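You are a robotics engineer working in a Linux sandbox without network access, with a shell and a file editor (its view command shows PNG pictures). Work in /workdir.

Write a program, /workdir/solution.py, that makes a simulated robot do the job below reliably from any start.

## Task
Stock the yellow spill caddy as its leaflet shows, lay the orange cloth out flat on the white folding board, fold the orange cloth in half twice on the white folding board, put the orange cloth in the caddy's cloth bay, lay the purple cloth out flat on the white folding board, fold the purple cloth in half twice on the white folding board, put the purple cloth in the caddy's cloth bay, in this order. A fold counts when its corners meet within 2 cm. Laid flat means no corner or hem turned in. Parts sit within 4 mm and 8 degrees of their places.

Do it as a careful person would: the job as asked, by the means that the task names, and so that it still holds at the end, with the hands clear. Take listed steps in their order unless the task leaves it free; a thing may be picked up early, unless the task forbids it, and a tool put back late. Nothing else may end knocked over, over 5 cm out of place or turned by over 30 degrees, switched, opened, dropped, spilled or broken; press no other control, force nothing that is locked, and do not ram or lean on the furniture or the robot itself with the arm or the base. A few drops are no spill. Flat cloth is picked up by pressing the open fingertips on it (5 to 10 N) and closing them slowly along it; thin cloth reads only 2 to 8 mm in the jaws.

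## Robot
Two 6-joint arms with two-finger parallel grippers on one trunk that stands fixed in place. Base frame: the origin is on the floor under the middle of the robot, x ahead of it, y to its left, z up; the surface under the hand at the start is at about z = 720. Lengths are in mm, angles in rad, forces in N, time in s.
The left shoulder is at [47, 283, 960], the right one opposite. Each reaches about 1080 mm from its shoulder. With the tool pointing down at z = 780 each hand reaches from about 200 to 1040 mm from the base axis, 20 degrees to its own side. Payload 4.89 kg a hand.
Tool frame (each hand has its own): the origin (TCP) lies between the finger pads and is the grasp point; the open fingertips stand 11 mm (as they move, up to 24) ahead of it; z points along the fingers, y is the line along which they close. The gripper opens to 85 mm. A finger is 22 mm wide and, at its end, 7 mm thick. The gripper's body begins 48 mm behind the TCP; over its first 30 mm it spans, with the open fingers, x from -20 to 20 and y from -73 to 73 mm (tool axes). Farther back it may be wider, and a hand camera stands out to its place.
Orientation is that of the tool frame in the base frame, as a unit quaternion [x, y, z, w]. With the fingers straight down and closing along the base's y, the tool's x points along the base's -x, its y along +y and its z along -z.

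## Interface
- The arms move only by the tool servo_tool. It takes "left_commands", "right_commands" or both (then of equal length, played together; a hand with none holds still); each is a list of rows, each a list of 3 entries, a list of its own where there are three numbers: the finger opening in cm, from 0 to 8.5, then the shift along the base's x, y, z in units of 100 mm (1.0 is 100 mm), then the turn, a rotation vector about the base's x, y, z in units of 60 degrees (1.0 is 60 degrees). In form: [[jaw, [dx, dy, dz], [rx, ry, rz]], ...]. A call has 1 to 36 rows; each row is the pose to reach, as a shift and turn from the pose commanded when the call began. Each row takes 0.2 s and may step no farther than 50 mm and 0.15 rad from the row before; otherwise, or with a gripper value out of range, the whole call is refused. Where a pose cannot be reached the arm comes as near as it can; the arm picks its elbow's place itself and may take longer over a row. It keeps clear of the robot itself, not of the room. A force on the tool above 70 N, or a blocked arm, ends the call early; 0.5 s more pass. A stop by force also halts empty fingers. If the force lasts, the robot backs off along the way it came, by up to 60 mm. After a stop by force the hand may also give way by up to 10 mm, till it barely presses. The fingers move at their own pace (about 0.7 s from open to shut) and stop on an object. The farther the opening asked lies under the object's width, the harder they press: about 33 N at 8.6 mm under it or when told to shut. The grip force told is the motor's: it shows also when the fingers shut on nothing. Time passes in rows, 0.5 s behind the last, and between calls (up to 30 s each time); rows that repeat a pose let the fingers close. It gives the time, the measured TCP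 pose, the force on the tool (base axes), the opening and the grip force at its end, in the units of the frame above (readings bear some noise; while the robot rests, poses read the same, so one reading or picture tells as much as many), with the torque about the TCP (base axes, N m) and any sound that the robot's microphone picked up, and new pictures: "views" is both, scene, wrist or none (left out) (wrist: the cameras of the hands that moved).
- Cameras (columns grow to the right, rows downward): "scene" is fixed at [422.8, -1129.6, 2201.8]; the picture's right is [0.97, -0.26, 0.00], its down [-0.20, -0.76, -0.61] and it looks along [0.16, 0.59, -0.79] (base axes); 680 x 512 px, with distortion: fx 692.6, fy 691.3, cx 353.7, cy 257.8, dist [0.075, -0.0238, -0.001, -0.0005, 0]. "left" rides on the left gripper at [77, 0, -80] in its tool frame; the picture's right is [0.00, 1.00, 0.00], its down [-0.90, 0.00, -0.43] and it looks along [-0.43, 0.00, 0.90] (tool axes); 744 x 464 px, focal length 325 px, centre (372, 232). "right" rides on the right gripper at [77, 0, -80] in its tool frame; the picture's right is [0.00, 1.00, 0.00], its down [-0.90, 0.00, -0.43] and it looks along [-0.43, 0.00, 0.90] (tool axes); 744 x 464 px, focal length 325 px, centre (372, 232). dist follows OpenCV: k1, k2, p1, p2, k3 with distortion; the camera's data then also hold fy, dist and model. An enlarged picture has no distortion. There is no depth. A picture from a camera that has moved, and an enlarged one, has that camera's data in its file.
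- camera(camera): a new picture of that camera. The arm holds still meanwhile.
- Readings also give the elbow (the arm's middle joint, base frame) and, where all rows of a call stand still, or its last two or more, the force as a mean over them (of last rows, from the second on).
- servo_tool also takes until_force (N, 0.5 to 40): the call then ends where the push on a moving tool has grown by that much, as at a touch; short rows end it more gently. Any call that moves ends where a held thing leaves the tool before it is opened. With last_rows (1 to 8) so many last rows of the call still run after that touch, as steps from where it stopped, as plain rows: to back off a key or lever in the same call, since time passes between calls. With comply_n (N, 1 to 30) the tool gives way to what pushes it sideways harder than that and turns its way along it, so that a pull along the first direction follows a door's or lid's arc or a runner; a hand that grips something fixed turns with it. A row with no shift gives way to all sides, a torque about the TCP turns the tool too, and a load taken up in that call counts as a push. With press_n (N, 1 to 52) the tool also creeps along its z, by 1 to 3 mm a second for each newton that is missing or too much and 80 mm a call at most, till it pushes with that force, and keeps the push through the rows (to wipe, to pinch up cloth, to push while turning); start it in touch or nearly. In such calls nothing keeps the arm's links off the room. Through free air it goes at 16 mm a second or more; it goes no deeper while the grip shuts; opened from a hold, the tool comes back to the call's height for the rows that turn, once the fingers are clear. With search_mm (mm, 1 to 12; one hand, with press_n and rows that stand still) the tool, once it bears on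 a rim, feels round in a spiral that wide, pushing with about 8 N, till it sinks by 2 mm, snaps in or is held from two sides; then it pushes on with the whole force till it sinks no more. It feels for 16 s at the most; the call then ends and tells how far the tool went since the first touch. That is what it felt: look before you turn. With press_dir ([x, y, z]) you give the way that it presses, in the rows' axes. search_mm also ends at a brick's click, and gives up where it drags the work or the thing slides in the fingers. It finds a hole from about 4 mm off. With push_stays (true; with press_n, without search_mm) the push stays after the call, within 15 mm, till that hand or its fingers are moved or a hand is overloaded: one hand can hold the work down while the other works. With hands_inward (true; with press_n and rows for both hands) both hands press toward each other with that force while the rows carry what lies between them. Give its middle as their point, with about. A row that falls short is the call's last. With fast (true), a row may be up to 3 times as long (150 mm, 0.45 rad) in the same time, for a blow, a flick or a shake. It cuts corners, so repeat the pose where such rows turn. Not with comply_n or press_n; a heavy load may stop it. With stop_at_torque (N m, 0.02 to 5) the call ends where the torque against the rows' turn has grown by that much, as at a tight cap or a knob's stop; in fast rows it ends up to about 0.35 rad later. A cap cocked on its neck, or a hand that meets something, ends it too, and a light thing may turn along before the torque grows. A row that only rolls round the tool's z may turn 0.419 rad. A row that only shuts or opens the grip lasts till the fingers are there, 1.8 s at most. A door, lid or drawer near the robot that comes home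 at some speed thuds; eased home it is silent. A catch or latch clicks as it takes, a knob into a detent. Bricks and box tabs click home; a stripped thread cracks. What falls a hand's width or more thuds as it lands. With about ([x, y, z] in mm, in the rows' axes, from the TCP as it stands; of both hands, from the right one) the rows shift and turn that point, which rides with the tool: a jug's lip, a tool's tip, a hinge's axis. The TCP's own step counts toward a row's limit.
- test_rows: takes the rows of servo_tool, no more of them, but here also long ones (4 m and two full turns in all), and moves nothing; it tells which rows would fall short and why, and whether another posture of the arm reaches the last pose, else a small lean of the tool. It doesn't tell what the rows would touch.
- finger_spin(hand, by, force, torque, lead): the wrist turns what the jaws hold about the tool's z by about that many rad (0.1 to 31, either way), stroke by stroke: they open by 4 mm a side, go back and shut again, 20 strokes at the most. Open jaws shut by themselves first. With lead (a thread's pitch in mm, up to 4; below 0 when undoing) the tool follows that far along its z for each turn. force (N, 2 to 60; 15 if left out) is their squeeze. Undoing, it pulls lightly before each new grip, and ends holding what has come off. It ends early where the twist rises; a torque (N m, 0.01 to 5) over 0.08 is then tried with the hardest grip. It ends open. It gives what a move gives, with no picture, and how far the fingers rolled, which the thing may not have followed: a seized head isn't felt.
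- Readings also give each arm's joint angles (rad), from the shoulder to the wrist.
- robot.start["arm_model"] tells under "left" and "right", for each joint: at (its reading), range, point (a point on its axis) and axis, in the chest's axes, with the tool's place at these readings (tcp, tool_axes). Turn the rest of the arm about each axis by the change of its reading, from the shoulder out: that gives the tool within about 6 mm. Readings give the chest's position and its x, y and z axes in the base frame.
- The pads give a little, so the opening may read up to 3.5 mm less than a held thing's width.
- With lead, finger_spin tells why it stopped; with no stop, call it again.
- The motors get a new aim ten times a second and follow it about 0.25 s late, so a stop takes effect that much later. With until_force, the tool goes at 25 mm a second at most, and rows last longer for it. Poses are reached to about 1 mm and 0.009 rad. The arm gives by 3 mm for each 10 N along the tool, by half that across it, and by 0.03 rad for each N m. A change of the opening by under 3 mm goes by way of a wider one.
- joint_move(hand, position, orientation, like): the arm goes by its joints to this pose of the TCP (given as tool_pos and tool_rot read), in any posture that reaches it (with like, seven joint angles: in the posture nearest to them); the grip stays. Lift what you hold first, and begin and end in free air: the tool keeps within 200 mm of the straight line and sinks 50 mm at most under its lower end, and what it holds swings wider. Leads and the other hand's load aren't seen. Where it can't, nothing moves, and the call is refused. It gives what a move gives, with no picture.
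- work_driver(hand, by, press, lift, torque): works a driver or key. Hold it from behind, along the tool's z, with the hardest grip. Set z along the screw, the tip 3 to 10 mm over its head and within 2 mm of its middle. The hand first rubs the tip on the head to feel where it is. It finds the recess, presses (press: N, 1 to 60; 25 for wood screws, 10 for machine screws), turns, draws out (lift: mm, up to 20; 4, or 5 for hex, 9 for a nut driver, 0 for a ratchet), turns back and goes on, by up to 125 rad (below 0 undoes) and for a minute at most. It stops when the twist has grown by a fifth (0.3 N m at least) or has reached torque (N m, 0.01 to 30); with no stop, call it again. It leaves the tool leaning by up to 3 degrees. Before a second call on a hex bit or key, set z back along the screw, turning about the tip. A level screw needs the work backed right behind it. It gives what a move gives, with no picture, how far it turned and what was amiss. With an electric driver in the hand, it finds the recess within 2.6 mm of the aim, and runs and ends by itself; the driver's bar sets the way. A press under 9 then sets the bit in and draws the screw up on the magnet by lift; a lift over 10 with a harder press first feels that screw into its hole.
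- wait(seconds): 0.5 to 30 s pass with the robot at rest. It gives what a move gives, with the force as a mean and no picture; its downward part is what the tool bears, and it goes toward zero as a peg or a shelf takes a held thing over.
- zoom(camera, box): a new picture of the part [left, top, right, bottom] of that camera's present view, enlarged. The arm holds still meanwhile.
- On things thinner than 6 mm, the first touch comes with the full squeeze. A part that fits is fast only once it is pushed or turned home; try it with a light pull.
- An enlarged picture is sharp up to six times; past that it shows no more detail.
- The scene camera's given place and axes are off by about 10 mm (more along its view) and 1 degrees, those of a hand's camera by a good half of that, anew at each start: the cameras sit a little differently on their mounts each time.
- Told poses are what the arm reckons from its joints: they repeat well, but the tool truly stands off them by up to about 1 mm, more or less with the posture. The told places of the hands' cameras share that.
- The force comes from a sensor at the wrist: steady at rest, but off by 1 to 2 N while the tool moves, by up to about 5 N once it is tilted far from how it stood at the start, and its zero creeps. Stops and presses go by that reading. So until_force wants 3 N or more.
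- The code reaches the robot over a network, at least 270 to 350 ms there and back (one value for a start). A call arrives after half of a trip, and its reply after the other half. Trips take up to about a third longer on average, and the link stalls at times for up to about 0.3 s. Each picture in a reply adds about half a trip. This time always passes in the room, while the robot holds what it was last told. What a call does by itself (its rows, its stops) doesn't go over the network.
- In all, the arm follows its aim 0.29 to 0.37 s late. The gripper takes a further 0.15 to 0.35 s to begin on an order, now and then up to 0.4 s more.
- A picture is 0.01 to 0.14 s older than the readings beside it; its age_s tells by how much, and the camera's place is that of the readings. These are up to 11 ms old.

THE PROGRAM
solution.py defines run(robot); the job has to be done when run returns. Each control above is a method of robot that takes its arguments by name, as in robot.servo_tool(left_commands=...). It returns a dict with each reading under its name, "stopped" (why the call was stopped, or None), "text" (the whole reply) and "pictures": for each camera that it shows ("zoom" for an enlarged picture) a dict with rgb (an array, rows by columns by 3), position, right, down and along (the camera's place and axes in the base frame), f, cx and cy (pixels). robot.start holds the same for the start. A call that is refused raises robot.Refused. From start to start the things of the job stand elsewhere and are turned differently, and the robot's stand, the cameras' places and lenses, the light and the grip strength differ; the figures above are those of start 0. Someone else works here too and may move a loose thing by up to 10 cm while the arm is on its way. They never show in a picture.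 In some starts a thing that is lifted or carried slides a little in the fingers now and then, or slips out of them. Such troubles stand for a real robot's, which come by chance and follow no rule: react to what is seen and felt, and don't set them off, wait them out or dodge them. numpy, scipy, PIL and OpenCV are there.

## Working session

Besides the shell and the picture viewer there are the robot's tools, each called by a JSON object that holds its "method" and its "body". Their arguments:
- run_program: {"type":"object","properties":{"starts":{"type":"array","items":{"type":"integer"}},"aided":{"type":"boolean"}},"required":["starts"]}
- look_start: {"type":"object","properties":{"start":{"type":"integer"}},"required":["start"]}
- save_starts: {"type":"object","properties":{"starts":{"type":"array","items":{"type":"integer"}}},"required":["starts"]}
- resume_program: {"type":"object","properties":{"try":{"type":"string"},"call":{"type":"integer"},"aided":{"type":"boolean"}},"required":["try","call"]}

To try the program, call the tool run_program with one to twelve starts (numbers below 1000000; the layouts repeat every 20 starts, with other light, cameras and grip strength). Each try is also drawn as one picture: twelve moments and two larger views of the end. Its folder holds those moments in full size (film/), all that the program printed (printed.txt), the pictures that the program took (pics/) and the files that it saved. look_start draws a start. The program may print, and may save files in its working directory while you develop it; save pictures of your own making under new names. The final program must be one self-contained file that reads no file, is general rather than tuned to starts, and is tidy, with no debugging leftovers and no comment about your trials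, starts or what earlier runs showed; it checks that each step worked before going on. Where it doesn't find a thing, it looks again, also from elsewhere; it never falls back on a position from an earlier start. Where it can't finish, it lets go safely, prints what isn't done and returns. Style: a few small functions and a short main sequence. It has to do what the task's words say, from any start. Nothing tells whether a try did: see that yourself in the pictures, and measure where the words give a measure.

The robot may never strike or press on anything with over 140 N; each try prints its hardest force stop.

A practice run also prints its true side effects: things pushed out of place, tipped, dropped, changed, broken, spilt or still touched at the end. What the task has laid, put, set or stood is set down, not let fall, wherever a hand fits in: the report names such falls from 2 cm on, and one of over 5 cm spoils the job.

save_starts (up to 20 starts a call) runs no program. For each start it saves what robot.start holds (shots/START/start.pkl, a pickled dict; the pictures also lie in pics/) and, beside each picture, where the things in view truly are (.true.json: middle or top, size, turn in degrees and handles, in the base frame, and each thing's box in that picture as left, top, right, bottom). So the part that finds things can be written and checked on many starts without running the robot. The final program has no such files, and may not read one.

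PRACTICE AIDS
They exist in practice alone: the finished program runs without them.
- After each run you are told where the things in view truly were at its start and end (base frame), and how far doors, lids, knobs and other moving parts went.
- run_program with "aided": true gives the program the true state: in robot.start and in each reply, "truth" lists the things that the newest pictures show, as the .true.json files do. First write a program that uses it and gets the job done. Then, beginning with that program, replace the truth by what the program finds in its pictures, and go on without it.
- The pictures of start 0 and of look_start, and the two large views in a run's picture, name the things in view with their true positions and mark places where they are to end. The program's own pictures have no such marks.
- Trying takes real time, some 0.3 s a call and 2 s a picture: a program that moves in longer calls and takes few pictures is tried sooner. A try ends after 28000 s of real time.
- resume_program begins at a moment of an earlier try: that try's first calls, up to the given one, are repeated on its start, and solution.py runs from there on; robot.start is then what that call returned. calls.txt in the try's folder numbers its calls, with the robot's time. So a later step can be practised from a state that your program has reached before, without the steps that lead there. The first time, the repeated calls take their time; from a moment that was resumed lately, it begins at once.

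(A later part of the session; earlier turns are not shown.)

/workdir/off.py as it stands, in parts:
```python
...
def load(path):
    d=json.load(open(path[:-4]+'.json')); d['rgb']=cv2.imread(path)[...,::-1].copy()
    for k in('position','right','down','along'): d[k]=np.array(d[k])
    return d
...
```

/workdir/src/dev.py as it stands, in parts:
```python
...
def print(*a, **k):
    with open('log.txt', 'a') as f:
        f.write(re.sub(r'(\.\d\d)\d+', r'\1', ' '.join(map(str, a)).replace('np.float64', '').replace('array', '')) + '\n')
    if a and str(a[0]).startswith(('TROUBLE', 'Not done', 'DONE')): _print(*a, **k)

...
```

```bash
cd /workdir && cat src/b_calib.py src/c_parts.py
```

```text
# ---------------------------------------------------------------- board and calibration

def find_board(view):
    """Centre and corners of the white board, or None."""
    plan = Plan(view, view.point([372, 200], BOARD_Z), 400, BOARD_Z, 2.0)
    pale = plan.rgb.min(axis=2)
    mask = cv2.morphologyEx((pale > 0.68 * np.percentile(pale, 92)).astype(np.uint8), cv2.MORPH_OPEN, disc(16))
    for outline in outlines(mask):
        rect = cv2.minAreaRect(plan.xy(outline).astype(np.float32))
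        if np.abs(np.array(rect[1]) - BOARD_SIZE).max() < 25:
            return np.array(rect[0]), cv2.boxPoints(rect)
    return None


def find_dot(view, near):
    """Pixel of the board's screw head near this place, or None."""
    plan = Plan(view, near, 26, BOARD_Z, 0.5)
    grey = cv2.GaussianBlur(plan.rgb.mean(axis=2), (0, 0), 1)
    around = cv2.morphologyEx(grey, cv2.MORPH_CLOSE, disc(13))
    dark = 1 - grey / (around + 1e-3)
    for outline in outlines((dark > 0.17) & (around > 0.6 * np.percentile(grey, 80))):
        middle, radius = cv2.minEnclosingCircle(outline)
        if 5 < radius < 10.5 and cv2.contourArea(outline) > 2.1 * radius ** 2:
            weight = dark * cv2.circle(np.zeros_like(dark), np.int32(np.round(middle)), int(radius + 3), 1, -1)
            m = cv2.moments(np.maximum(weight - 0.06, 0))
            return view.pixel(at(plan.xy([m['m10'] / m['m00'], m['m01'] / m['m00']]), BOARD_Z))
    return None


def fit_mount(views, dots):
    """The mount error that makes all views agree on the board's four screw heads, or None."""
    seen = [(view.picture, i, find_dot(view, dot)) for view in views for i, dot in enumerate(dots)]
    seen = [s for s in seen if s[2] is not None]
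    middle = dots.mean(axis=0)
    bearings = heading(dots[0] - middle) + 90 * np.round((heading((dots - middle).T) - heading(dots[0] - middle)) / 90)

    def misses(p):
        places = p[6:9] + [at(DOT_RADIUS * toward(b + p[9]), 0) for b in bearings]
        errors = [View(picture, p[:6]).pixel(places[i]) - pixel for picture, i, pixel in seen]
        return np.r_[np.ravel(errors), p[:3] / 40, p[3:6] / 3, (p[8] - BOARD_Z) / 2]

    fit = least_squares(misses, np.r_[np.zeros(6), middle, BOARD_Z, 0], loss='soft_l1', f_scale=0.4)
    fit = least_squares(misses, fit.x, loss='cauchy', f_scale=0.4)
    return fit.x[:6] if (np.abs(fit.fun[:-7]) < 0.8).sum() >= 20 else None


def calibrate(arms, hand):
    """Finds the board, and from it the hand camera's mount error and colour cast; gives the board's centre."""
    side = SIDE[hand]
    for spot in ([780, 0], [780, 150 * side], [700, -100 * side], [860, 0]):
        views = [look_at(arms, hand, at(spot, TABLE_Z), 390, -15 * side, -10)]
        board = find_board(views[0])
        if board is None:
            continue
        centre, corners = board
        for yaw, lean in ((-60, 8), (-110, -5), (-20, 20), (35, -10)):
            views.append(look_at(arms, hand, at(centre, BOARD_Z), 350, yaw * side, lean))
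        mount = fit_mount(views, centre + 0.93 * (corners - centre))
        if mount is not None:
            arms.mount[hand] = mount
            white = np.median(Plan(views[0], centre, 120, BOARD_Z, 4).rgb.reshape(-1, 3), axis=0)
            arms.gain[hand] = 0.8 / white
            park(arms, hand)
            return find_board(View(views[0].picture, mount))[0]
    raise Failed('the folding board was not found')


# ---------------------------------------------------------------- finding the caddy and the tubes

CADDY_TOP = 750.0
BAY_Z = 724.0
CADDY_HALF = np.array([165.0, 122.0])
BAY_HALF = np.array([160.0, 86.0])
HOLE_ROW = 88.0
BAY_ROW = -31.0
CAP_HEIGHT = 15.0
LABEL_HALF_ANGLE = 74.0
# In the leaflet's order; hole is the place of its hole along the caddy, shades its range of brightness.
Tube = namedtuple('Tube', 'name radius height hole hue shades')
TUBES = [Tube('granule shaker', 23.5, 105, 130.5, 115, (0.08, 1.2)),
         Tube('degreaser bottle', 19.0, 95, 63.7, 228, (0.1, 1.2)),
         Tube('glove tube', 16.0, 85, 4.0, 178, (0.1, 1.2)),
         Tube('waste bag tube', 13.0, 85, -50.0, None, (-0.1, 0.21)),
         Tube('test strip tube', 10.5, 70, -97.7, 0, (0.14, 1.2)),
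         Tube('bag tie tube', 8.5, 75, -140.7, None, (0.13, 0.64))]


class Caddy(namedtuple('Caddy', 'centre yaw')):
    """Pose of the caddy; yaw points along the holes toward the largest."""

    def place(self, along, across):
        return self.centre + along * toward(self.yaw) + across * toward(self.yaw - 90)


def slopes(image, soft, blur=1.0):
    """Two channels of unit arrows toward the brighter side, shorter where the slope is under soft."""
    smooth = cv2.GaussianBlur(image.astype(np.float32), (0, 0), blur)
    arrows = np.dstack(np.gradient(smooth)[::-1])
    return arrows / np.sqrt((arrows ** 2).sum(axis=2, keepdims=True) + np.float32(soft ** 2))


def match(arrows, shape):
    """For each pixel, how well (up to 1) the arrows fit the edges of a bright shape centred there."""
    edges = np.dstack(np.gradient(cv2.GaussianBlur(shape.astype(np.float32), (0, 0), 0.6))[::-1])
    edges /= np.linalg.norm(edges, axis=2).sum()
    return sum(cv2.filter2D(arrows[..., i], -1, edges[..., i], borderType=cv2.BORDER_CONSTANT) for i in (0, 1))


def round_shape(radius):
    steps = np.arange(-int(radius) - 4, int(radius) + 5)
    return np.clip(radius + 0.5 - np.hypot(*np.meshgrid(steps, steps)), 0, 1)


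def peak(score):
    """Value and sub-pixel place (column, row) of the highest score."""
    row, col = np.unravel_index(score[1:-1, 1:-1].argmax(), np.subtract(score.shape, 2))
    patch = score[row:row + 3, col:col + 3]
    shift = [(a - c) / (2 * min(a - 2 * b + c, -1e-9)) for a, b, c in (patch[1], patch[:, 1])]
    return float(patch[1, 1]), np.array([col + 1, row + 1]) + np.clip(shift, -0.5, 0.5)


def yellowness(rgb):
    return np.maximum(np.minimum(rgb[..., 0], 1.5 * rgb[..., 1]) - rgb[..., 2], 0)


def colour_likeness(rgb, hue, shades):
    """From 0 to 1: how like this hue (None for black, grey and white) and range of brightness."""
    bright = rgb.max(axis=-1)
    like = ramp(bright, shades[0] - 0.04, shades[0] + 0.04) * ramp(bright, shades[1] + 0.04, shades[1] - 0.04)
    if hue is None:
        greenish = (rgb[..., 1] - rgb[..., 0]) / (bright + 0.15)
        return like * ramp(greenish, 0.11, 0.06) * ramp(np.ptp(rgb, axis=-1) / (bright + 0.15), 0.4, 0.28)
    hsv = cv2.cvtColor(rgb.astype(np.float32), cv2.COLOR_RGB2HSV)
    return like * ramp(hsv[..., 1], 0.32, 0.5) * ramp(np.abs(wrap(hsv[..., 0] - hue)), 35, 23)


def caddy_shape(yaw, scale):
    """The caddy's top face as a plan shows it."""
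    steps = np.arange(-int(212 / scale), int(212 / scale) + 1) * scale
    grid = np.dstack(np.meshgrid(steps, steps))
    along, across = grid @ toward(yaw), grid @ toward(yaw - 90)
    depth = np.minimum(CADDY_HALF[0] - np.abs(along), CADDY_HALF[1] - np.abs(across))
    depth = np.minimum(depth, np.maximum(np.abs(along) - BAY_HALF[0], np.abs(across - BAY_ROW) - BAY_HALF[1]))
    for tube in TUBES:
        depth = np.minimum(depth, np.hypot(along - tube.hole, across - HOLE_ROW) - tube.radius - 1.5)
    return np.clip(depth / scale + 0.5, 0, 1)


def find_caddy(view, caddy, spread=180, least=0.4):
    """The caddy's pose, turned from the given one by spread at most, or None."""
    for scale, half, turns in ((3.0, 330, np.arange(-spread, spread + 1, 3)), (1.5, 225, np.arange(-2, 2.1, 0.4))):
        plan = Plan(view, caddy.centre, half, CADDY_TOP, scale)
        arrows = slopes(yellowness(plan.rgb), 0.015, 0.7)
        score, spot, yaw = max(((*peak(match(arrows, caddy_shape(yaw, scale))), yaw) for yaw in caddy.yaw + turns),
                               key=lambda found: found[0])
        caddy = Caddy(plan.xy(spot), yaw)
    DEBUG['caddy'] = score
    return caddy if score > least else None


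def find_hole(view, tube, near):
    """Centre of the tube's empty hole, if it shows within a few mm of this place; else None."""
    plan = Plan(view, near, tube.radius + 12, CADDY_TOP - 1.5, 0.4)
    score, spot = peak(-match(slopes(yellowness(plan.rgb), 0.012, 1.5), round_shape((tube.radius + 1.2) / 0.4)))
    DEBUG['hole'] = score
    return plan.xy(spot) if score > 0.5 and np.linalg.norm(plan.xy(spot) - near) < 6 else None


def tube_wall(view, tube, xy, bearings, heights):
    """The tube's wall unrolled: a row a height, a column a bearing."""
    angle, z = np.meshgrid(np.radians(bearings), heights)
    return view.sample(np.dstack([xy[0] + tube.radius * np.cos(angle), xy[1] + tube.radius * np.sin(angle), z]))


def find_tube(view, tube, near, half, foot=TABLE_Z):
    """Where the tube stands upright within half of this place, or None."""
    scale = 0.5 if half < 80 else 1.0
    plan = Plan(view, near, half + tube.radius, foot + tube.height, scale)
    pale = plan.rgb.min(axis=2)
    inner = round_shape(0.8 * tube.radius / scale)
    white = cv2.filter2D(np.clip(pale / 0.55, 0, 1), -1, inner / inner.sum())
    scores = match(slopes(pale, 0.012 * scale, 0.7 / scale), round_shape((tube.radius - 0.8) / scale)) * white ** 2
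    found = []
    for _ in range(3):
        score, spot = peak(scores)
        xy = plan.xy(spot)
        cv2.circle(scores, np.int32(spot), int(tube.radius / scale), 0, -1)
        wall = tube_wall(view, tube, xy, heading(view.centre[:2] - xy) + np.arange(-30, 31, 10),
                         foot + tube.height - CAP_HEIGHT - np.arange(3, 9))
        found.append((score - 0.3 + 0.3 * colour_likeness(wall, tube.hue, tube.shades).mean(), xy))
    DEBUG['tube'] = found
    score, xy = max(found, key=lambda f: f[0])
    return xy if score > 0.55 else None


def find_label(view, tube, xy, foot):
    """The bearing that the tube's label faces."""
    bearings = heading(view.centre[:2] - xy) + np.arange(-62, 63)
    rows = tube_wall(view, tube, xy, bearings, foot + np.arange(35, tube.height - 26, 0.5))
    pale = cv2.GaussianBlur(np.percentile(rows.min(axis=2), 80, axis=0)[None], (0, 0), 2)[0]
    rise = np.log((pale[12:] + 0.1) / (pale[:-12] + 0.1))
    edge = np.abs(rise).argmax()
    DEBUG['label'] = rise[edge]
    if abs(rise[edge]) < 0.2:
        return bearings[62] + (0 if pale.mean() > 0.3 else 180)
    return bearings[edge + 6] + np.sign(rise[edge]) * LABEL_HALF_ANGLE


def likeness(view, tube):
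    """For each pixel: how like the tube's body it is, how like its cap, either, and whether it shows."""
    rgb = cv2.GaussianBlur(view.picture['rgb'] * view.gain / 255, (0, 0), 0.7)
    body = colour_likeness(rgb, tube.hue, tube.shades)
    cap = colour_likeness(rgb, None, (0.4, 2)) * (1 - 0.6 * body)
    shown = view.shows(np.dstack(np.meshgrid(np.arange(rgb.shape[1]), np.arange(rgb.shape[0]))))
    maps = np.dstack([body, cap, np.maximum(body, cap)]) - 0.5
    return cv2.GaussianBlur(maps * shown[..., None], (0, 0), 1)


def tube_ends(tube, guesses):
    """Foot and axis for rows of (x, y of the middle, lowest z, bearing, rise)."""
    bearing, rise = np.radians(guesses[:, 3:].T)
    axis = np.c_[np.cos(bearing) * np.cos(rise), np.sin(bearing) * np.cos(rise), np.sin(rise)]
    z = guesses[:, 2] + tube.radius * np.abs(np.cos(rise)) + tube.height / 2 * np.abs(np.sin(rise))
    return np.c_[guesses[:, :2], z] - axis * tube.height / 2, axis


def pose_scores(view, maps, tube, guesses):
    """How well each guess puts the tube's colours inside its outline and other colours outside."""
    foot, axis = tube_ends(tube, guesses)
    sight = view.centre - foot - axis * tube.height / 2
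    side = np.cross(axis, sight)
    side /= np.linalg.norm(side, axis=1, keepdims=True)
    front = np.cross(side, axis)
    rim = front * np.sign((axis * sight).sum(axis=1, keepdims=True))
    r, h = tube.radius, tube.height

    def fit(points, kind):
        col, row = np.round(view.pixel(points)).astype(int).T
        return maps[row.clip(0, maps.shape[0] - 1), col.clip(0, maps.shape[1] - 1), kind]

    total = 0
    stations = [(2, 0), (14, 0), (28, 0), (h / 2, 2), (h - 23, 0), (h - 18, 0), (h - 12, 1), (h - 3, 1)]
    for along, kind in stations:
        middle = foot + axis * along
        total += sum(fit(middle + r * (s * side + np.sqrt(1 - s * s) * front), kind) for s in (-0.8, 0, 0.8))
        total -= sum(fit(middle + (r + 2.5) * s * side, kind % 2) for s in (-1, 1))
    total -= 3 * fit(foot - 2.5 * axis + (r + 1) * rim, 0) + 3 * fit(foot + (h + 2.5) * axis - (r + 1) * rim, 1)
    total += 3 * fit(foot + (h - 1) * axis - (r - 2) * rim * (rim * front).sum(axis=1, keepdims=True).clip(0), 1)
    return total / 24.5


def fit_tube(views, tube, near, spread):
    """The score (up to 1) and the row (see tube_ends) that best explain the views, however the tube lies."""
    rng = np.random.default_rng(0)
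    maps = [likeness(view, tube) for view in views]

    def scores(guesses):
        guesses[:, 2] = guesses[:, 2].clip(TABLE_Z, CADDY_TOP)
        guesses[:, 4] = guesses[:, 4].clip(-90, 90)
        return np.mean([pose_scores(v, m, tube, guesses) for v, m in zip(views, maps)], axis=0)

    count = 60000
    guesses = np.c_[near[:2] + rng.uniform(-spread, spread, (count, 2)),
                    rng.choice([TABLE_Z, BAY_Z, CADDY_TOP], count, p=[0.45, 0.45, 0.1]),
                    rng.uniform(-180, 180, count), rng.choice([-30, 0, 0, 0, 0, 25, 50, 90], count)]
    guesses = guesses[np.argsort(-scores(guesses))[:60]]
    for size in np.geomspace(1, 0.04, 36):
        tries = guesses[:, None] + rng.normal(size=(len(guesses), 60, 5)) * size * [8, 8, 5, 25, 20]
        tries[:, 0] = guesses
        marks = scores(tries.reshape(-1, 5)).reshape(len(guesses), -1)
        guesses = tries[np.arange(len(guesses)), marks.argmax(axis=1)]
    return marks.max(), guesses[marks.max(axis=1).argmax()]
DEBUG = {}
```

```bash
cd /workdir && cat src/d_stock.py; cat tmp/cal0.txt; cat smoke.py; cat tmp/script.py; nproc; free -g
```

```text
# ---------------------------------------------------------------- stocking the caddy

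# How a tube lies: the middle of its cap's top, and the bearing and rise of its axis toward the cap.
Lie = namedtuple('Lie', 'top bearing rise')
# How the hand holds a tube: its lean from the axis, and the TCP's place under the top and beside the axis.
Grip = namedtuple('Grip', 'lean depth aside')
# The caddy, and where the other tubes stand (None if that is not known).
Scene = namedtuple('Scene', 'caddy others')


def hand_pose(lie, grip):
    frame = spin(lie.bearing) * Rot.from_euler('y', 90 - lie.rise, degrees=True)
    return lie.top + frame.apply([-grip.aside, 0, -grip.depth]), frame * ori(0, grip.lean)


def in_hole(tube, hole, yaw, lift=0.0):
    return Lie(at(hole, BAY_Z + tube.height + lift), yaw, 90)


def ground(points, scene, margin=2.0):
    """Height of whatever is under these points."""
    offset = points[..., :2] - scene.caddy.centre
    along, across = offset @ toward(scene.caddy.yaw), offset @ toward(scene.caddy.yaw - 90)
    z = np.where((np.abs(along) < CADDY_HALF[0] + margin) & (np.abs(across) < CADDY_HALF[1] + margin), CADDY_TOP, TABLE_Z)
    z = np.where((np.abs(along) < BAY_HALF[0] - margin) & (np.abs(across - BAY_ROW) < BAY_HALF[1] - margin), BAY_Z, z)
    for tube, xy in scene.others.items():
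        if xy is not None:
            z = np.where(np.linalg.norm(points[..., :2] - xy, axis=-1) < tube.radius + margin + 2, BAY_Z + tube.height, z)
    return z


def clearance(pos, rot, jaw, scene):
    """The least height of the hand over what is under it."""
    tip, half = tip_length(jaw), jaw / 2
    finger = [(11, half, tip), (11, half + 7, tip), (11, half + 13, tip - 7), (11, half + 13, tip - 38),
              (14, half + 33, tip - 46), (18, 70, -65), (38, 20, -100)]
    edge = np.vstack([np.linspace(a, b, 5) for a, b in zip(finger, finger[1:])])
    boxes = [(x, y, z) for x, z in ((70, -95), (88, -83), (98, -104), (-52, -83), (-52, -121)) for y in (-20, 0, 20)]
    points = pos + rot.apply(np.vstack([edge * [x, y, 1] for x in (-1, -0.5, 0, 0.5, 1) for y in (-1, 1)] + [boxes]))
    return (points[:, 2] - ground(points, scene)).min()


def locate_caddy(arms):
    for spot, yaw in (([820, -420], -80), ([820, -420], 0), ([780, -520], -40), ([800, -250], -30)):
        view = look_at(arms, 'right', at(spot, CADDY_TOP), 350, yaw, -12)
        caddy = find_caddy(view, Caddy(np.array(spot, float), 0.0))
        if caddy is not None:
            return caddy
    raise Failed('the caddy was not found')


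def survey(arms, tube, caddy):
    """Looks over the tubes and the caddy; gives the scene and where this tube seems to stand."""
    spot = np.array([800, -240])
    view = look_at(arms, 'right', at(spot, 780), 320, -90, -5)
    caddy = find_caddy(view, caddy, 6) or locate_caddy(arms)
    turn = TUBES.index(tube)
    others = {other: caddy.place(other.hole, HOLE_ROW) for other in TUBES[:turn]}
    others.update({other: find_tube(view, other, spot, 300) for other in TUBES[turn:]})
    print('   survey', caddy, round(DEBUG['caddy'], 2), list(others.values())[turn:])
    return Scene(caddy, others), others.pop(tube)


def inspect(arms, tube, xy, foot):
    """The tube's top and its label's bearing, if a close look shows it upright at this place; else None."""
    view = look_at(arms, 'right', at(xy, foot + tube.height - 20), 220, -60, 10)
    seen = find_tube(view, tube, xy, 15, foot)
    print('   inspect', seen, round(DEBUG['tube'][0][0], 2))
    if seen is None or np.linalg.norm(seen - xy) > 4.5:
        return None
    return at(seen, foot + tube.height), find_label(view, tube, seen, foot)


def search_tube(arms, tube, near):
    """Finds how the tube lies or stands, looking at this place first and then all over the table."""
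    for spot in (near, [800, -280], [700, -500], [920, -500], [700, -100], [900, -100]):
        views = [look_at(arms, 'right', at(spot, TABLE_Z) + 25 * at(toward(yaw), 0), 330, yaw, -8) for yaw in (-70, 30)]
        score, guess = fit_tube(views, tube, np.array(spot), 170)
        print('   search', spot, round(score, 2), guess)
        if score < 0.3:
            continue
        views = [look_at(arms, 'right', at(guess, 750), 250, yaw, 8) for yaw in (55, -5, -65)]
        score, guess = fit_tube(views, tube, guess, 25)
        print('   closer', round(score, 2), guess)
        if score > 0.5:
            guess[4] = 90 if guess[4] > 82 else 0 if abs(guess[4]) < 4 else guess[4]
            foot, axis = tube_ends(tube, guess[None])
            return Lie((foot + tube.height * axis)[0], *guess[3:])
    raise Failed(f'the {tube.name} was not found')


def close_on(arms, tube, pos, rot, jaw, careful=False):
    """Comes down on the tube with open fingers and grips it."""
    arms.go({'right': [(pos + 45 * UP, rot, jaw)]}, step=30)
    if arms.go({'right': (pos, rot, jaw)}, step=22, hold=1, **({'until_force': 10} if careful else {})):
        raise Failed(f'the fingers met something at the {tube.name}')
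    arms.go({'right': (pos, rot, 0)}, hold=1)
    show(arms, '   gripped')
    if abs(arms.width('right') + 1 - 2 * tube.radius) > 3:
        raise Failed(f'the {tube.name} was not gripped')


def grip_upright(arms, tube, top, label, scene):
    """Grips a standing tube by its cap; gives the grip and the yaw in the hole that best sets the label."""
    row, jaw = scene.caddy.yaw, 2 * tube.radius + 18
    hole, turn = scene.caddy.place(tube.hole, HOLE_ROW), wrap(row + 180 - label)
    options = []
    for yaw in range(-70, 71, 5):
        hole_yaw = row + np.clip(wrap(yaw - row) + turn, -35, 35)
        grips = (Grip(lean, 8, 0) for lean in range(0, 45, 4))
        grip = next((g for g in grips if all(in_reach('right', *hand_pose(lie, g)) for lie in (
            Lie(top + [6, 0, 112], yaw, 90), in_hole(tube, hole + [6, 0], hole_yaw, 108)))), None)
        if grip is not None:
            tight = max(0, 3 - clearance(*hand_pose(Lie(top, yaw, 90), grip), jaw, scene))
            options.append((abs(wrap(yaw + turn - hole_yaw)) + 0.5 * grip.lean + 0.1 * abs(yaw) + 10 * tight, yaw, hole_yaw, grip))
    if not options:
        raise Failed(f'the {tube.name} or its hole is out of reach')
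    _, yaw, hole_yaw, grip = min(options)
    arms.go({'right': (at(top, max(top[2] + 50, SAFE_Z - 15)), ori(yaw, grip.lean), jaw + 12)}, hold=1)
    xy = find_tube(arms.look('right'), tube, top, 8, top[2] - tube.height)
    if xy is None:
        raise Failed(f'the {tube.name} is no longer there')
    print('   upright', xy, 'label', round(wrap(label - 270)), 'yaws', yaw, round(hole_yaw), grip, round(min(options)[0]))
    close_on(arms, tube, *hand_pose(Lie(at(xy, top[2]), yaw, 90), grip), jaw)
    return grip, hole_yaw


def roll_clear(arms, tube, lie, scene):
    """Rolls a lying tube away from the wall beside it with the shut fingertips."""
    middle = lie.top - tube.height / 2 * (spin(lie.bearing) * Rot.from_euler('y', -lie.rise, degrees=True)).apply([1, 0, 0])
    away = min((lie.bearing + 90, lie.bearing - 90), key=lambda a: ground(
        middle[:2] + np.arange(tube.radius, tube.radius + 60)[:, None] * toward(a), scene, 0).mean())
    rot = ori(wrap(away, 180))
    starts = [middle + at(back * toward(away), tube.radius + 22) for back in range(-7, 10)]
    start = max(starts, key=lambda pos: min(0, clearance(pos, rot, 0, scene)))
    arms.go({'right': [(at(start, SAFE_Z), rot, 0), (start + 14 * UP, rot, 0)]})
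    arms.go({'right': (start - 6 * UP, rot, 0)}, step=3, until_force=3)
    show(arms, '   rolling')
    end = arms.pos['right'] + at(45 * toward(away), -0.5)
    arms.go({'right': [(end, rot, 0)]}, step=7)
    arms.go({'right': (at(end, SAFE_Z), rot, 85)})


def grip_fallen(arms, tube, lie, scene):
    """Grips a lying tube, if it can then be stood up by its cap and else by its middle; None if it is boxed in."""
    jaw, options = min(85, 2 * tube.radius + 16), []
    for tilt, turn, aside, shift in product((-45, -30, -15, 0, 15, 30), (0, -8, 8), range(0, 19, 2), (0, -5, 5)):
        lean = 90 - lie.rise + tilt
        for depth in (10,) if lean <= 50 else (tube.height / 2, 15, tube.height - 15):
            grip, spot = Grip(lean, depth, aside), lie._replace(bearing=lie.bearing + turn)
            pos, rot = hand_pose(lie, grip)[0] + at(shift * toward(lie.bearing + 90), 0), hand_pose(spot, grip)[1]
            cost = (lean > 50) * (40 + abs(tilt)) + abs(lean - 40) / 4 + 3 * abs(turn) + aside + abs(shift) + abs(depth - 40) / 4
            options.append((cost, grip, pos, rot))
    for _, grip, pos, rot in sorted(options, key=lambda option: option[0]):
        if (grip.lean >= 0 and clearance(pos, rot, jaw, scene) > 0.5
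                and in_reach('right', pos, rot) and in_reach('right', pos + 60 * UP, rot)):
            print('   fallen', lie, grip, pos)
            arms.go({'right': (at(pos, SAFE_Z + 15), rot, jaw)})
            close_on(arms, tube, pos, rot, jaw, careful=True)
            return grip
    return None


def lay_in_bay(arms, tube, grip, caddy):
    """Lays the held tube down in the empty bay, the cap toward the robot."""
    bearing = min(caddy.yaw + 150, 160)
    top = at(caddy.place(-40, BAY_ROW) + tube.height / 2 * toward(bearing), BAY_Z + tube.radius)
    pos, rot = hand_pose(Lie(top, bearing, 0), grip)
    arms.go({'right': [(at(arms.pos['right'], SAFE_Z + 15), None, None), (at(pos, SAFE_Z + 15), rot, None),
                       (pos + 22 * UP, rot, None)]}, step=30)
    arms.go({'right': (pos - 6 * UP, rot, None)}, step=5, until_force=4)
    release(arms, tube)
    return top


def release(arms, tube):
    arms.go({'right': (None, None, 2 * tube.radius + 16)}, hold=2)
    arms.go({'right': (at(arms.pos['right'], max(SAFE_Z + 10, arms.pos['right'][2])), None, None)}, step=30)


def carry_to_hole(arms, tube, grip, yaw, scene):
    """Carries the held tube, low if the way is free, and sights its hole; gives the caddy and the hole."""
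    caddy, start = scene.caddy, arms.pos['right']
    beside = caddy.place(tube.hole - 30, HOLE_ROW - 62)
    way = np.linspace(start[:2], beside, 60)
    free = grip.lean < 28 and grip.aside == 0 and all(
        xy is not None and np.linalg.norm(way - xy, axis=1).min() > tube.radius + other.radius + 14
        for other, xy in scene.others.items())
    pos, rot = hand_pose(in_hole(tube, beside, yaw, 46 if free else 108), grip)
    arms.go({'right': [(at(start, max(pos[2], start[2] + 20)), None, None), (pos, rot, None)]}, step=30, hold=1)
    for _ in range(3):
        hole = find_hole(arms.look('right'), tube, caddy.place(tube.hole, HOLE_ROW))
        print('   hole', 'low' if free else 'high', caddy.place(tube.hole, HOLE_ROW), hole, round(DEBUG['hole'], 2))
        if hole is not None:
            return caddy, hole
        arms.go({'right': (at(arms.pos['right'], 960), None, None)})
        caddy = locate_caddy(arms)
        beside = caddy.place(tube.hole - 40, HOLE_ROW - 75)
        arms.go({'right': (*hand_pose(in_hole(tube, beside, yaw, 108), grip), None)}, hold=1)
    raise Failed(f'the hole for the {tube.name} was not found')


def push_home(arms, tube, grip, yaw, hole):
    """Lowers the held tube into its hole, feeling for it if the tube lands on the rim, and lets go."""
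    seat, rot = hand_pose(in_hole(tube, hole, yaw), grip)
    arms.go({'right': [(at(seat, arms.pos['right'][2]), rot, None),
                       (at(seat, min(arms.pos['right'][2], seat[2] + 46)), rot, None)]}, step=25, hold=1)
    arms.go({'right': (seat - 10 * UP, rot, None)}, step=5, until_force=8)
    show(arms, '   down %.1f' % (arms.pos['right'][2] - seat[2]))
    if arms.pos['right'][2] > seat[2] + 6:
        arms.go({'right': (None, None, None)}, hold=3, press_n=10, press_dir=[0, 0, -1], search_mm=7)
        show(arms, '   search %.1f' % (arms.pos['right'][2] - seat[2]))
    if arms.pos['right'][2] > seat[2] + 18:
        raise Failed(f'the {tube.name} did not go into its hole')
    release(arms, tube)


def set_label(arms, tube, hole, scene):
    """Checks that the tube stands in its hole, and turns it there till its label faces as on the leaflet."""
    for _ in range(5):
        found = inspect(arms, tube, hole, BAY_Z)
        if found is None:
            raise Failed(f'the {tube.name} is not in its hole')
        print('   label off', round(wrap(scene.caddy.yaw + 180 - found[1])), found[0][:2] - hole)
        if abs(wrap(scene.caddy.yaw + 180 - found[1])) < 6:
            return
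        grip, yaw = grip_upright(arms, tube, *found, scene)
        arms.go({'right': (arms.pos['right'] + 3 * UP, ori(yaw, grip.lean), None)}, hold=1)
        arms.go({'right': (arms.pos['right'] - 8 * UP, None, None)}, step=4, until_force=6)
        release(arms, tube)


def put_down(arms, tube, grip, caddy):
    """Ends a failed attempt: a tube that is still held is stood in the bay, and the hand goes up."""
    if grip is not None and grip.lean <= 50 and arms.jaw['right'] == 0 and arms.width('right') > 2 * tube.radius - 4:
        pos, rot = hand_pose(in_hole(tube, caddy.place(0, BAY_ROW), caddy.yaw), grip)
        high = max(arms.pos['right'][2], pos[2] + 108)
        arms.go({'right': [(at(arms.pos['right'], high), None, None), (at(pos, high), rot, None), (pos + 40 * UP, rot, None)]})
        arms.go({'right': (pos - 15 * UP, rot, None)}, step=5, until_force=5)
    release(arms, tube)


def stock_tube(arms, tube, caddy):
    """Brings one tube into its hole, from wherever it stands or has fallen; gives the caddy's pose."""
    last_seen = None
    for _ in range(9):
        grip = None
        try:
            scene, xy = survey(arms, tube, caddy)
            caddy, hole = scene.caddy, scene.caddy.place(tube.hole, HOLE_ROW)
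            found = None if xy is None else inspect(arms, tube, xy, float(ground(xy, scene, 0)))
            if found is None:
                lie = search_tube(arms, tube, next(p[:2] for p in (last_seen, xy, caddy.centre) if p is not None))
                last_seen = lie.top
                found = inspect(arms, tube, lie.top[:2], lie.top[2] - tube.height) if lie.rise == 90 else None
            if found is not None and np.linalg.norm(found[0][:2] - hole) < 5 and found[0][2] < BAY_Z + tube.height + 8:
                hole = found[0][:2]
            else:
                grip, yaw = grip_upright(arms, tube, *found, scene) if found else (grip_fallen(arms, tube, lie, scene), caddy.yaw)
                if grip is None:
                    roll_clear(arms, tube, lie, scene)
                    continue
                if grip.lean > 50:
                    last_seen = lay_in_bay(arms, tube, grip, caddy)
                    continue
                caddy, hole = carry_to_hole(arms, tube, grip, yaw, scene)
                push_home(arms, tube, grip, yaw, hole)
            set_label(arms, tube, hole, scene._replace(caddy=caddy))
            return caddy
        except Failed as trouble:
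            print('TROUBLE', tube.name, trouble, arms.pos['right'], arms.reply['time'])
            last_seen = arms.pos['right']
            put_down(arms, tube, grip, caddy)
    raise Failed(f'the {tube.name} is not in its hole')


def stock_caddy(arms):
    caddy = locate_caddy(arms)
    for tube in TUBES:
        caddy = stock_tube(arms, tube, caddy)
    park(arms, 'right')
    return caddy
    arms.mount['left'] = np.array([2.044, -3.601, -7.301, 0.178, -0.415, -0.419]); arms.gain['left'] = np.array([1.103, 1.229, 1.408])
    arms.mount['right'] = np.array([-1.105, 2.612, 16.958, -0.052, 0.579, -0.033]); arms.gain['right'] = np.array([1.321, 1.383, 1.505])
"""Runs solution.py on a kinematic mock with a scripted cloth, to catch Python errors and bad rows."""
import os, sys, pickle, builtins, dis, types, numpy as np, cv2
from scipy.spatial.transform import Rotation as Rot
os.chdir('/workdir/tmp'); open('log.txt','w').close()
G={}; code=compile(open('/workdir/solution.py').read(),'solution.py','exec'); exec(code,G)
def names(c):
    for i in dis.get_instructions(c):
        if i.opname in('LOAD_GLOBAL',) and i.argval not in G and not hasattr(builtins,i.argval): print('UNDEFINED',i.argval,c.co_name)
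    for k in c.co_consts:
        if isinstance(k,types.CodeType): names(k)
names(code)
class Mock:
    class Refused(Exception): pass
    def __init__(s):
        s.start=pickle.load(open('/workdir/shots/4/start.pkl','rb')); s.r={k:v for k,v in s.start.items() if k not in('pictures','truth')}; s.r['stopped']=None; s.r['text']=''; s.rows=0
    def servo_tool(s,**k):
        for h in('left','right'):
            C=k.get(h+'_commands')
            if not C: continue
            p0=np.array(s.r[h+'_tool_pos']); R0=Rot.from_quat(s.r[h+'_tool_rot']); p,R=p0,R0; assert len(C)<=36
            for j,d,w in C:
                q,Q=p0+np.array(d)*100,Rot.from_rotvec(np.array(w)*np.pi/3)*R0
                assert np.linalg.norm(q-p)<=50 and (Q*R.inv()).magnitude()<=0.15 and 0<=j<=8.5,(h,q,p,(Q*R.inv()).magnitude(),j)
                st,roll=G['posture'](h,q,Q)
                if st>803 or abs(roll)>171: s.warn.add((h,sys._getframe(3).f_code.co_name,sys._getframe(4).f_code.co_name,'stretch' if st>803 else 'roll',tuple(np.int32(q//50*50).tolist())))
                p,R=q,Q
            s.r.update({h+'_tool_pos':p.tolist(),h+'_tool_rot':R.as_quat().tolist(),h+'_grip_width':max(2.4,j*10),h+'_finger_force':30*(j==0)})
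        s.r['time']+=0.2*len(C or k['left_commands'])+0.9
        return dict(s.r)
    warn=set()
    def camera(s,camera,box=None):
        R=Rot.from_quat(s.r[camera+'_tool_rot']); pic=dict(s.start['pictures'][camera])
        pic.update(position=np.array(s.r[camera+'_tool_pos'])+R.apply([77,0,-80]),right=R.apply([0,1,0]),down=R.apply([-.903,0,-.43]),along=R.apply([-.43,0,.903]))
        return {'pictures':{camera:pic,'zoom':pic}}
    zoom=camera
def ring(P):
    P=np.array(P,float); return np.vstack([np.linspace(a,b,int(np.linalg.norm(b-a)),endpoint=False) for a,b in zip(P,np.roll(P,-1,0))])
def rect(c,a,b,yaw=0):
    u,v=G['toward'](yaw),G['toward'](yaw+90); return ring([np.array(c)+i*a/2*u+j*b/2*v for i,j in((-1,-1),(1,-1),(1,1),(-1,1))])
exec(open('/workdir/tmp/script.py').read())
m=Mock(); G['run'](m); print('smoke ok',round(m.r['time']),sorted(m.warn))
seq=[rect([790,28],275,275),rect([765,30],138,277,-42),rect([745,0],138,138),rect([880,-376],138,138,-10)]
G['find_cloth']=lambda *a: seq.pop(0)
CAD=G['Caddy'](np.array([891.,-406]),-12.)
G['stock_caddy']=G['locate_caddy']=lambda *a: CAD
seq[-1]=rect(CAD.place(78,-31),138,138,-12)
G['corner_near']=lambda view,cloth,xy,w: G['Corner'](np.array(xy),0,90,1)
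2
               total        used        free      shared  buff/cache   available
Mem:               3           0           3           0           0           3
Swap:              0           0           0
```

```bash
cd /workdir && for d in runs/*; do echo "$d $(date -u -r $d/calls.txt +%H:%M:%S 2>/dev/null) $(tail -1 $d/calls.txt 2>/dev/null | cut -c1-50)"; done | tail -60; cat runs/052_start0/log.txt | cut -c1-220 | grep -n -v "moved\|press\|rubbed" | tail -90
```

```text
runs/021_start0 00:00:00 29 99.3 s servo_tool
runs/022_start0 00:00:00 51 126.6 s servo_tool
runs/023_start0 00:00:00 39 110.4 s camera
runs/024_start0 00:00:00 43 126.8 s servo_tool
runs/025_start0 00:00:00 64 125.0 s test_rows
runs/026_start0 00:00:00 50 150.0 s camera
runs/027_start0 00:00:00 47 125.5 s camera
runs/028_start0 00:00:00 49 137.6 s camera
runs/029_start0 00:00:00 43 129.2 s servo_tool
runs/030_start0 00:00:00 43 115.2 s camera
runs/031_start0 00:00:00 62 157.1 s camera
runs/032_start0 00:00:00 59 159.1 s camera
runs/033_start0 00:00:00 63 166.2 s camera
runs/034_start0 00:00:00 82 204.5 s camera
runs/035_start0 00:00:00 41 68.1 s zoom
runs/035_start3 00:00:00 41 67.3 s zoom
runs/035_start7 00:00:00 41 67.4 s zoom
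runs/036_start7 00:00:00 25 47.6 s camera
runs/037_start1 00:00:00 136 231.4 s camera
runs/037_start2 00:00:00 125 211.6 s camera
runs/037_start4 00:00:00 125 214.7 s camera
runs/037_start7 00:00:00 125 217.9 s camera
runs/038_start1 00:00:00 116 196.2 s camera
runs/038_start10 00:00:00 123 206.5 s camera
runs/038_start11 00:00:00 121 211.4 s camera
runs/038_start12 00:00:00 130 216.1 s servo_tool
runs/038_start13 00:00:00 122 216.9 s camera
runs/038_start14 00:00:00 116 198.1 s camera
runs/038_start5 00:00:00 116 198.4 s camera
runs/038_start6 00:00:00 116 201.1 s camera
runs/038_start8 00:00:00 116 199.7 s camera
runs/038_start9 00:00:00 121 204.3 s camera
runs/039_start0 00:00:00 21 41.2 s camera
runs/040_start12 00:00:00 185 365.3 s servo_tool
runs/040_start13 00:00:00 233 506.3 s servo_tool
runs/040_start15 00:00:00 156 289.6 s servo_tool
runs/040_start16 00:00:00 196 380.2 s servo_tool
runs/040_start17 00:00:00 185 359.0 s servo_tool
runs/040_start4 00:00:00 156 296.1 s servo_tool
runs/041_start0 00:00:00 157 393.5 s servo_tool
runs/041_start1 00:00:00 110 305.8 s camera
runs/041_start4 00:00:00 100 245.0 s servo_tool
runs/041_start6 00:00:00 142 414.1 s servo_tool
runs/042_start0 00:00:00 3 5.8 s camera
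runs/042_start1 00:00:00 3 6.1 s camera
runs/042_start4 00:00:00 3 6.0 s camera
runs/042_start6 00:00:00 3 7.4 s camera
runs/043_start0 00:00:00 150 285.9 s servo_tool
runs/043_start1 00:00:00 86 170.2 s camera
runs/043_start4 00:00:00 96 186.8 s camera
runs/043_start6 00:00:00 153 312.1 s servo_tool
runs/044_start0 00:00:00 104 202.0 s zoom
runs/045_start0 00:00:00 118 230.3 s camera
runs/046_start0 00:00:00 122 233.6 s camera
runs/047_start0 00:00:00 122 235.1 s camera
runs/048_start0 00:00:00 126 236.5 s camera
runs/049_start0 00:00:00 149 297.9 s zoom
runs/050_start0 00:00:00 144 295.9 s zoom
runs/051_start0 00:00:00 154 333.4 s camera
runs/052_start0 00:00:00 347 758.5 s zoom
40:   inspect [ 683.2 -470.7] 0.99
41:   label off 1 [0.4 0.4]
42:   survey Caddy(centre=([ 796.8, -405.6]), yaw=(-12.80)) 0.59 [([ 692.3, -209.2])]
43:   inspect [ 691.9 -209.9] 0.98
44:   upright [ 691.9 -209.2] label -108 yaws 0 5 Grip(lean=0, depth=8, aside=0) 0
45:   gripped t=387.4 r [ 691 -209  787] F[0 0 0] w16.7 g33; 
46:   hole low [ 640.1 -460.2] [ 640.5 -461.9] 0.98
47:   down 0.1 t=396.3 r [ 641 -462  791] F[0 0 1] w16.7 g33; stopped in row 12 (right hand): the force on the tool changed by as much as was asked; the commanded pose now lies on the row's line, as far along as the tool go
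48:   inspect [ 640.3 -461.8] 0.96
49:   label off -1 [-0.2  0.2]
50:CADDY Caddy(centre=([ 796.8, -405.6]), yaw=(-12.80))
51:== seen 0 orange open 0.99 top 734.0 [272 275 277 277 385 394]
52:   flat? 0.92 [265.6 275.6 273.  276.5] 13.8 [(85, (1.0)), (80, (1.5)), (53, (1.0)), (81, (1.0))]
55:   pinched t=430.8 l [789 137 750] F[0 0 0] w2.4 g29; r [794 -97 750] F[0 0 0] w2.4 g33; 
57:      true [[911, 172, 727], [672, 157, 726], [687, -122, 729], [910, -110, 724]] open 0.85 top 763.0 d [239 370 282 279 358 223]
58:   close look [899.7 169.4] (([912. , 170.7]), -139, 56, (2.2))
59:   close look [683.8 162.8] (([677. , 153.5]), -42, 87, (0.2))
60:   close look [ 684.6 -113.7] (([ 686.1, -117.2]), 30, 64, (0.5))
61:   close look [ 900.4 -106.1] (([ 904.4, -106.4]), 133, 98, (0.7))
62:   gaps [16.5  7. ] across -89.0
68:   pinched t=469.3 l [791 137 749] F[0 0 0] w2.4 g32; r [798 -97 752] F[0 0 0] w2.7 g7; 
70:      true [[913, 173, 727], [676, 161, 726], [678, -118, 728], [916, -109, 724]] open 0.87 top 761.0 d [237 374 282 279 361 238]
71:   close look [902.2 170. ] (([912.4, 171.3]), -133, 67, (0.6))
72:   close look [686.8 154.2] (([680.7, 158. ]), -46, 89, (0.7))
73:   close look [ 687.4 -117.1] (([ 677.6, -113.5]), 29, 64, (0.4))
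74:   close look [ 903.1 -106.4] (([ 909.2, -106.3]), 135, 102, (0.4))
75:   gaps [13.  10.3] across -88.5
81:   pinched t=495.0 l [793 137 753] F[ 0  0 -1] w2.7 g33; r [796 -97 751] F[0 0 0] w2.4 g32; 
83:      true [[891, 183, 726], [676, 156, 725], [691, -120, 729], [914, -98, 724]] open 0.8 top 761.0 d [217 363 282 276 348 224]
84:   close look [904.4 170.8] (([890.9, 182. ]), -128, 71, (0.5))
85:   close look [688.7 158.5] (([680.4, 153.5]), -43, 85, (0.7))
86:   close look [ 685.5 -113.2] (([ 690.2, -114.9]), 30, 64, (0.3))
87:   close look [ 901.4 -106.6] (([905.5, -95.7]), 137, 104, (0.5))
88:   gaps [30.  16.6] across -89.25
94:   pinched t=524.5 l [784 136 750] F[ 0 -1 -1] w2.4 g33; r [800 -96 752] F[ 0 -1  0] w2.4 g30; 
96:      true [[905, 179, 726], [666, 151, 726], [693, -127, 728], [915, -103, 724]] open 0.86 top 761.0 d [241 372 282 279 356 223]
97:   close look [892.6 182.3] (([904. , 177.5]), -131, 69, (0.4))
98:   close look [678.6 153.3] (([670.5, 148.8]), -40, 86, (0.5))
99:   close look [ 690.3 -114.9] (([ 692.5, -123.6]), 35, 63, (0.7))
100:   close look [905.4 -95.7] (([ 909.4, -100. ]), 137, 98, (0.7))
101:   gaps [15.2  8.8] across -86.0
104:      true [[834, 172, 724], [825, 161, 729], [649, -53, 731], [655, -46, 724]] open 0.52 top 744.0 d [ 15 291 282 277 268  12]
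105:== seen 1 orange open 0.52 top 744.0 [ 12  15 268 277 282 291]
106:   flat? 0.47 [131.5 266.3 136.5 290.4] 10.2 [(86, (1.6)), (98, (1.1)), (86, (2.1)), (75, (2.1))]
107:   folded? 280.0 0.94 [131.5 136.5 266.3 290.4] 10.2
110:   pinched t=567.4 l [744  52 751] F[ 0 -1  3] w8.9 g33; r [826 -18 751] F[-1  0  3] w3.2 g32; 
112:      true [[815, 153, 724], [804, 138, 729], [664, -24, 731], [664, -19, 726]] open 0.42 top 773.0 d [ 19 233 229 214 210   7]
113:   close look [806.8 138.3] (([815. , 152.3]), -87, 79, (1.6))
114:   close look [677.  -19.2] (([671.2, -41.2]), 43, 65, (8.3))
115:   close look [906.9  47.8] (([909.6,  63.1]), -163, 77, (2.2))
116:   close look [ 774.8 -107.7] (([ 747.8, -114. ]), 57, 43, (20.3))
117:   gaps [15.5 17.5] across -40.25
123:   pinched t=593.7 l [742  49 751] F[ 0 -1  2] w3.5 g29; r [824 -20 751] F[0 0 2] w3.2 g32; 
125:      true [[806, 147, 724], [802, 135, 729], [663, -25, 730], [661, -22, 726]] open 0.41 top 775.0 d [ 14 224 223 212 211   5]
126:   close look [804.  137.4] (([805.9, 146.6]), -83, 78, (1.6))
127:   close look [682.2 -26.3] (([661.4, -38.4]), 37, 86, (4.8))
128:   close look [897.5  49.8] (([908.1,  50.9]), -175, 89, (2.9))
129:   close look [ 759.9 -100.8] (([ 748.3, -116.6]), 68, 51, (16.6))
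130:   gaps [10.4 28. ] across -39.75
136:   pinched t=623.9 l [738  45 751] F[ 1 -1  2] w4.3 g29; r [819 -26 751] F[1 0 2] w2.7 g24; 
138:      true [[803, 143, 724], [796, 129, 729], [664, -13, 731], [660, -26, 727]] open 0.4 top 772.0 d [ 16 209 221 194 206  14]
139:   close look [796.4 134.5] (([803.2, 142.3]), -84, 78, (1.4))
140:   close look [670.9 -26.3] (([660.2, -25.1]), 4, 94, (0.3))
141:   close look [898.6  40.9] (([904.9,  49.8]), -170, 84, (3.1))
142:   close look [ 757.8 -106.7] (([ 735.2, -118.7]), 63, 41, (12.9))
143:   gaps [ 6.4 26. ] across -40.75
149:   pinched t=656.9 l [737  45 751] F[ 0 -1  2] w4.9 g21; r [816 -29 751] F[0 0 3] w2.7 g33; 
151:      true [[815, 138, 724], [811, 127, 729], [664, -14, 732], [658, -34, 727]] open 0.42 top 772.0 d [ 13 214 233 204 222  21]
152:   close look [797.9 136.2] (([814.3, 138. ]), -87, 79, (1.3))
153:   close look [665.4 -18.9] (([659.7, -34.1]), 11, 108, (1.1))
154:   close look [892.4  37.4] (([908.5,  33.7]), 179, 94, (2.9))
155:   close look [ 747.7 -106.3] (([ 751.8, -110.1]), -42, 354, (1.9))
156:   gaps [ 6.2 15.9] across -43.25
159:      true [[676, 65, 725], [694, 66, 724], [703, 67, 735], [679, 55, 729]] open 0.27 top 747.0 d [18 29 11 14 19 27]
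160:== seen 2 orange open 0.27 top 747.0 [11 14 18 19 27 29]
161:   flat? 0.24 [141.  128.  149.7 132.3] 4.7 [(93, (2.2)), (98, (2.5)), (100, (0.7)), (88, (0.6))]
162:   folded? 280.0 0.49 [128.  132.3 141.  149.7] 4.7
163:   folded? 140.0 0.97 [128.  132.3 141.  149.7] 4.7
166:   pinched t=708.9 r [804  -4 751] F[0 0 3] w3.2 g33; 
169:      true [[953, -319, 741], [953, -321, 729], [953, -337, 738], [945, -320, 736]] open 0.26 top 751.0 d [12 18  9 18 11 19]
170:== seen 2 orange open 0.26 top 751.0 [ 9 11 12 18 18 19]
171:   flat? 0.24 [143.7 131.7 142.5 139.5] 11.2 [(95, (2.8)), (104, (2.7)), (87, (0.6)), (92, (3.9))]
172:   folded? 280.0 0.48 [131.7 139.5 142.5 143.7] 11.2
173:   folded? 140.0 0.97 [131.7 139.5 142.5 143.7] 11.2
176:   pinched t=745.7 r [ 879 -422  754] F[1 3 5] w5.9 g24; 
179:      true [[956, -358, 728], [946, -349, 726], [953, -378, 740], [946, -360, 732]] open 0.23 top 773.0 d [14 24 11 33 13 21]
180:== seen 2 orange open 0.23 top 773.0 [11 13 14 21 24 33]
181:   flat? 0.21 [113.4 135.5 130.2 131.8] 23.2 [(114, (0.9)), (89, (2.9)), (112, (2.5)), (99, (1.5))]
182:   folded? 280.0 0.42 [113.4 130.2 131.8 135.5] 23.2
183:   folded? 140.0 0.84 [113.4 130.2 131.8 135.5] 23.2
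```

```bash
cd /workdir && ls runs/052_start0 runs/052_start0/film | head -50; python3 - <<E
import json,glob
f=sorted(glob.glob('shots/4/pics/*.true.json'))[0]
for t in (lambda d: d if isinstance(d,list) else d.get('things',d))(json.load(open(f))):
    if 'cloth' in str(t): print(t)
E
```

```text
runs/052_start0:
calls.txt
film
film.png
log.txt
pics
printed.txt
solution.py

runs/052_start0/film:
00_201s.png
01_229s.png
02_269s.png
03_300s.png
04_334s.png
05_371s.png
06_435s.png
07_486s.png
08_541s.png
09_605s.png
10_709s.png
11_759s.png
{'name': 'orange cloth', 'centre': [704.0, 321.0, 736.0], 'corners': [[648.0, 230.0, 724.0], [787.0, 245.0, 747.0], [769.0, 388.0, 724.0], [621.0, 398.0, 721.0]], 'top_z': 778.0, 'own_corners': [[745.0, 402.0, 721.0], [621.0, 398.0, 721.0], [648.0, 230.0, 724.0], [787.0, 245.0, 747.0]], 'lies_open': 0.34, 'box': [252, 55, 420, 223]}
{'name': "caddy's cloth bay", 'top': [890.0, -365.0, 724.0], 'size': [172.0, 320.0], 'yaw': -88.0}
{'name': 'purple cloth', 'centre': [919.0, 318.0, 733.0], 'corners': [[864.0, 229.0, 721.0], [1009.0, 255.0, 721.0], [970.0, 419.0, 726.0], [866.0, 414.0, 721.0]], 'top_z': 766.0, 'own_corners': [[958.0, 425.0, 732.0], [866.0, 414.0, 721.0], [864.0, 229.0, 721.0], [1009.0, 255.0, 721.0]], 'lies_open': 0.34, 'box': [279, 245, 424, 363]}
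```

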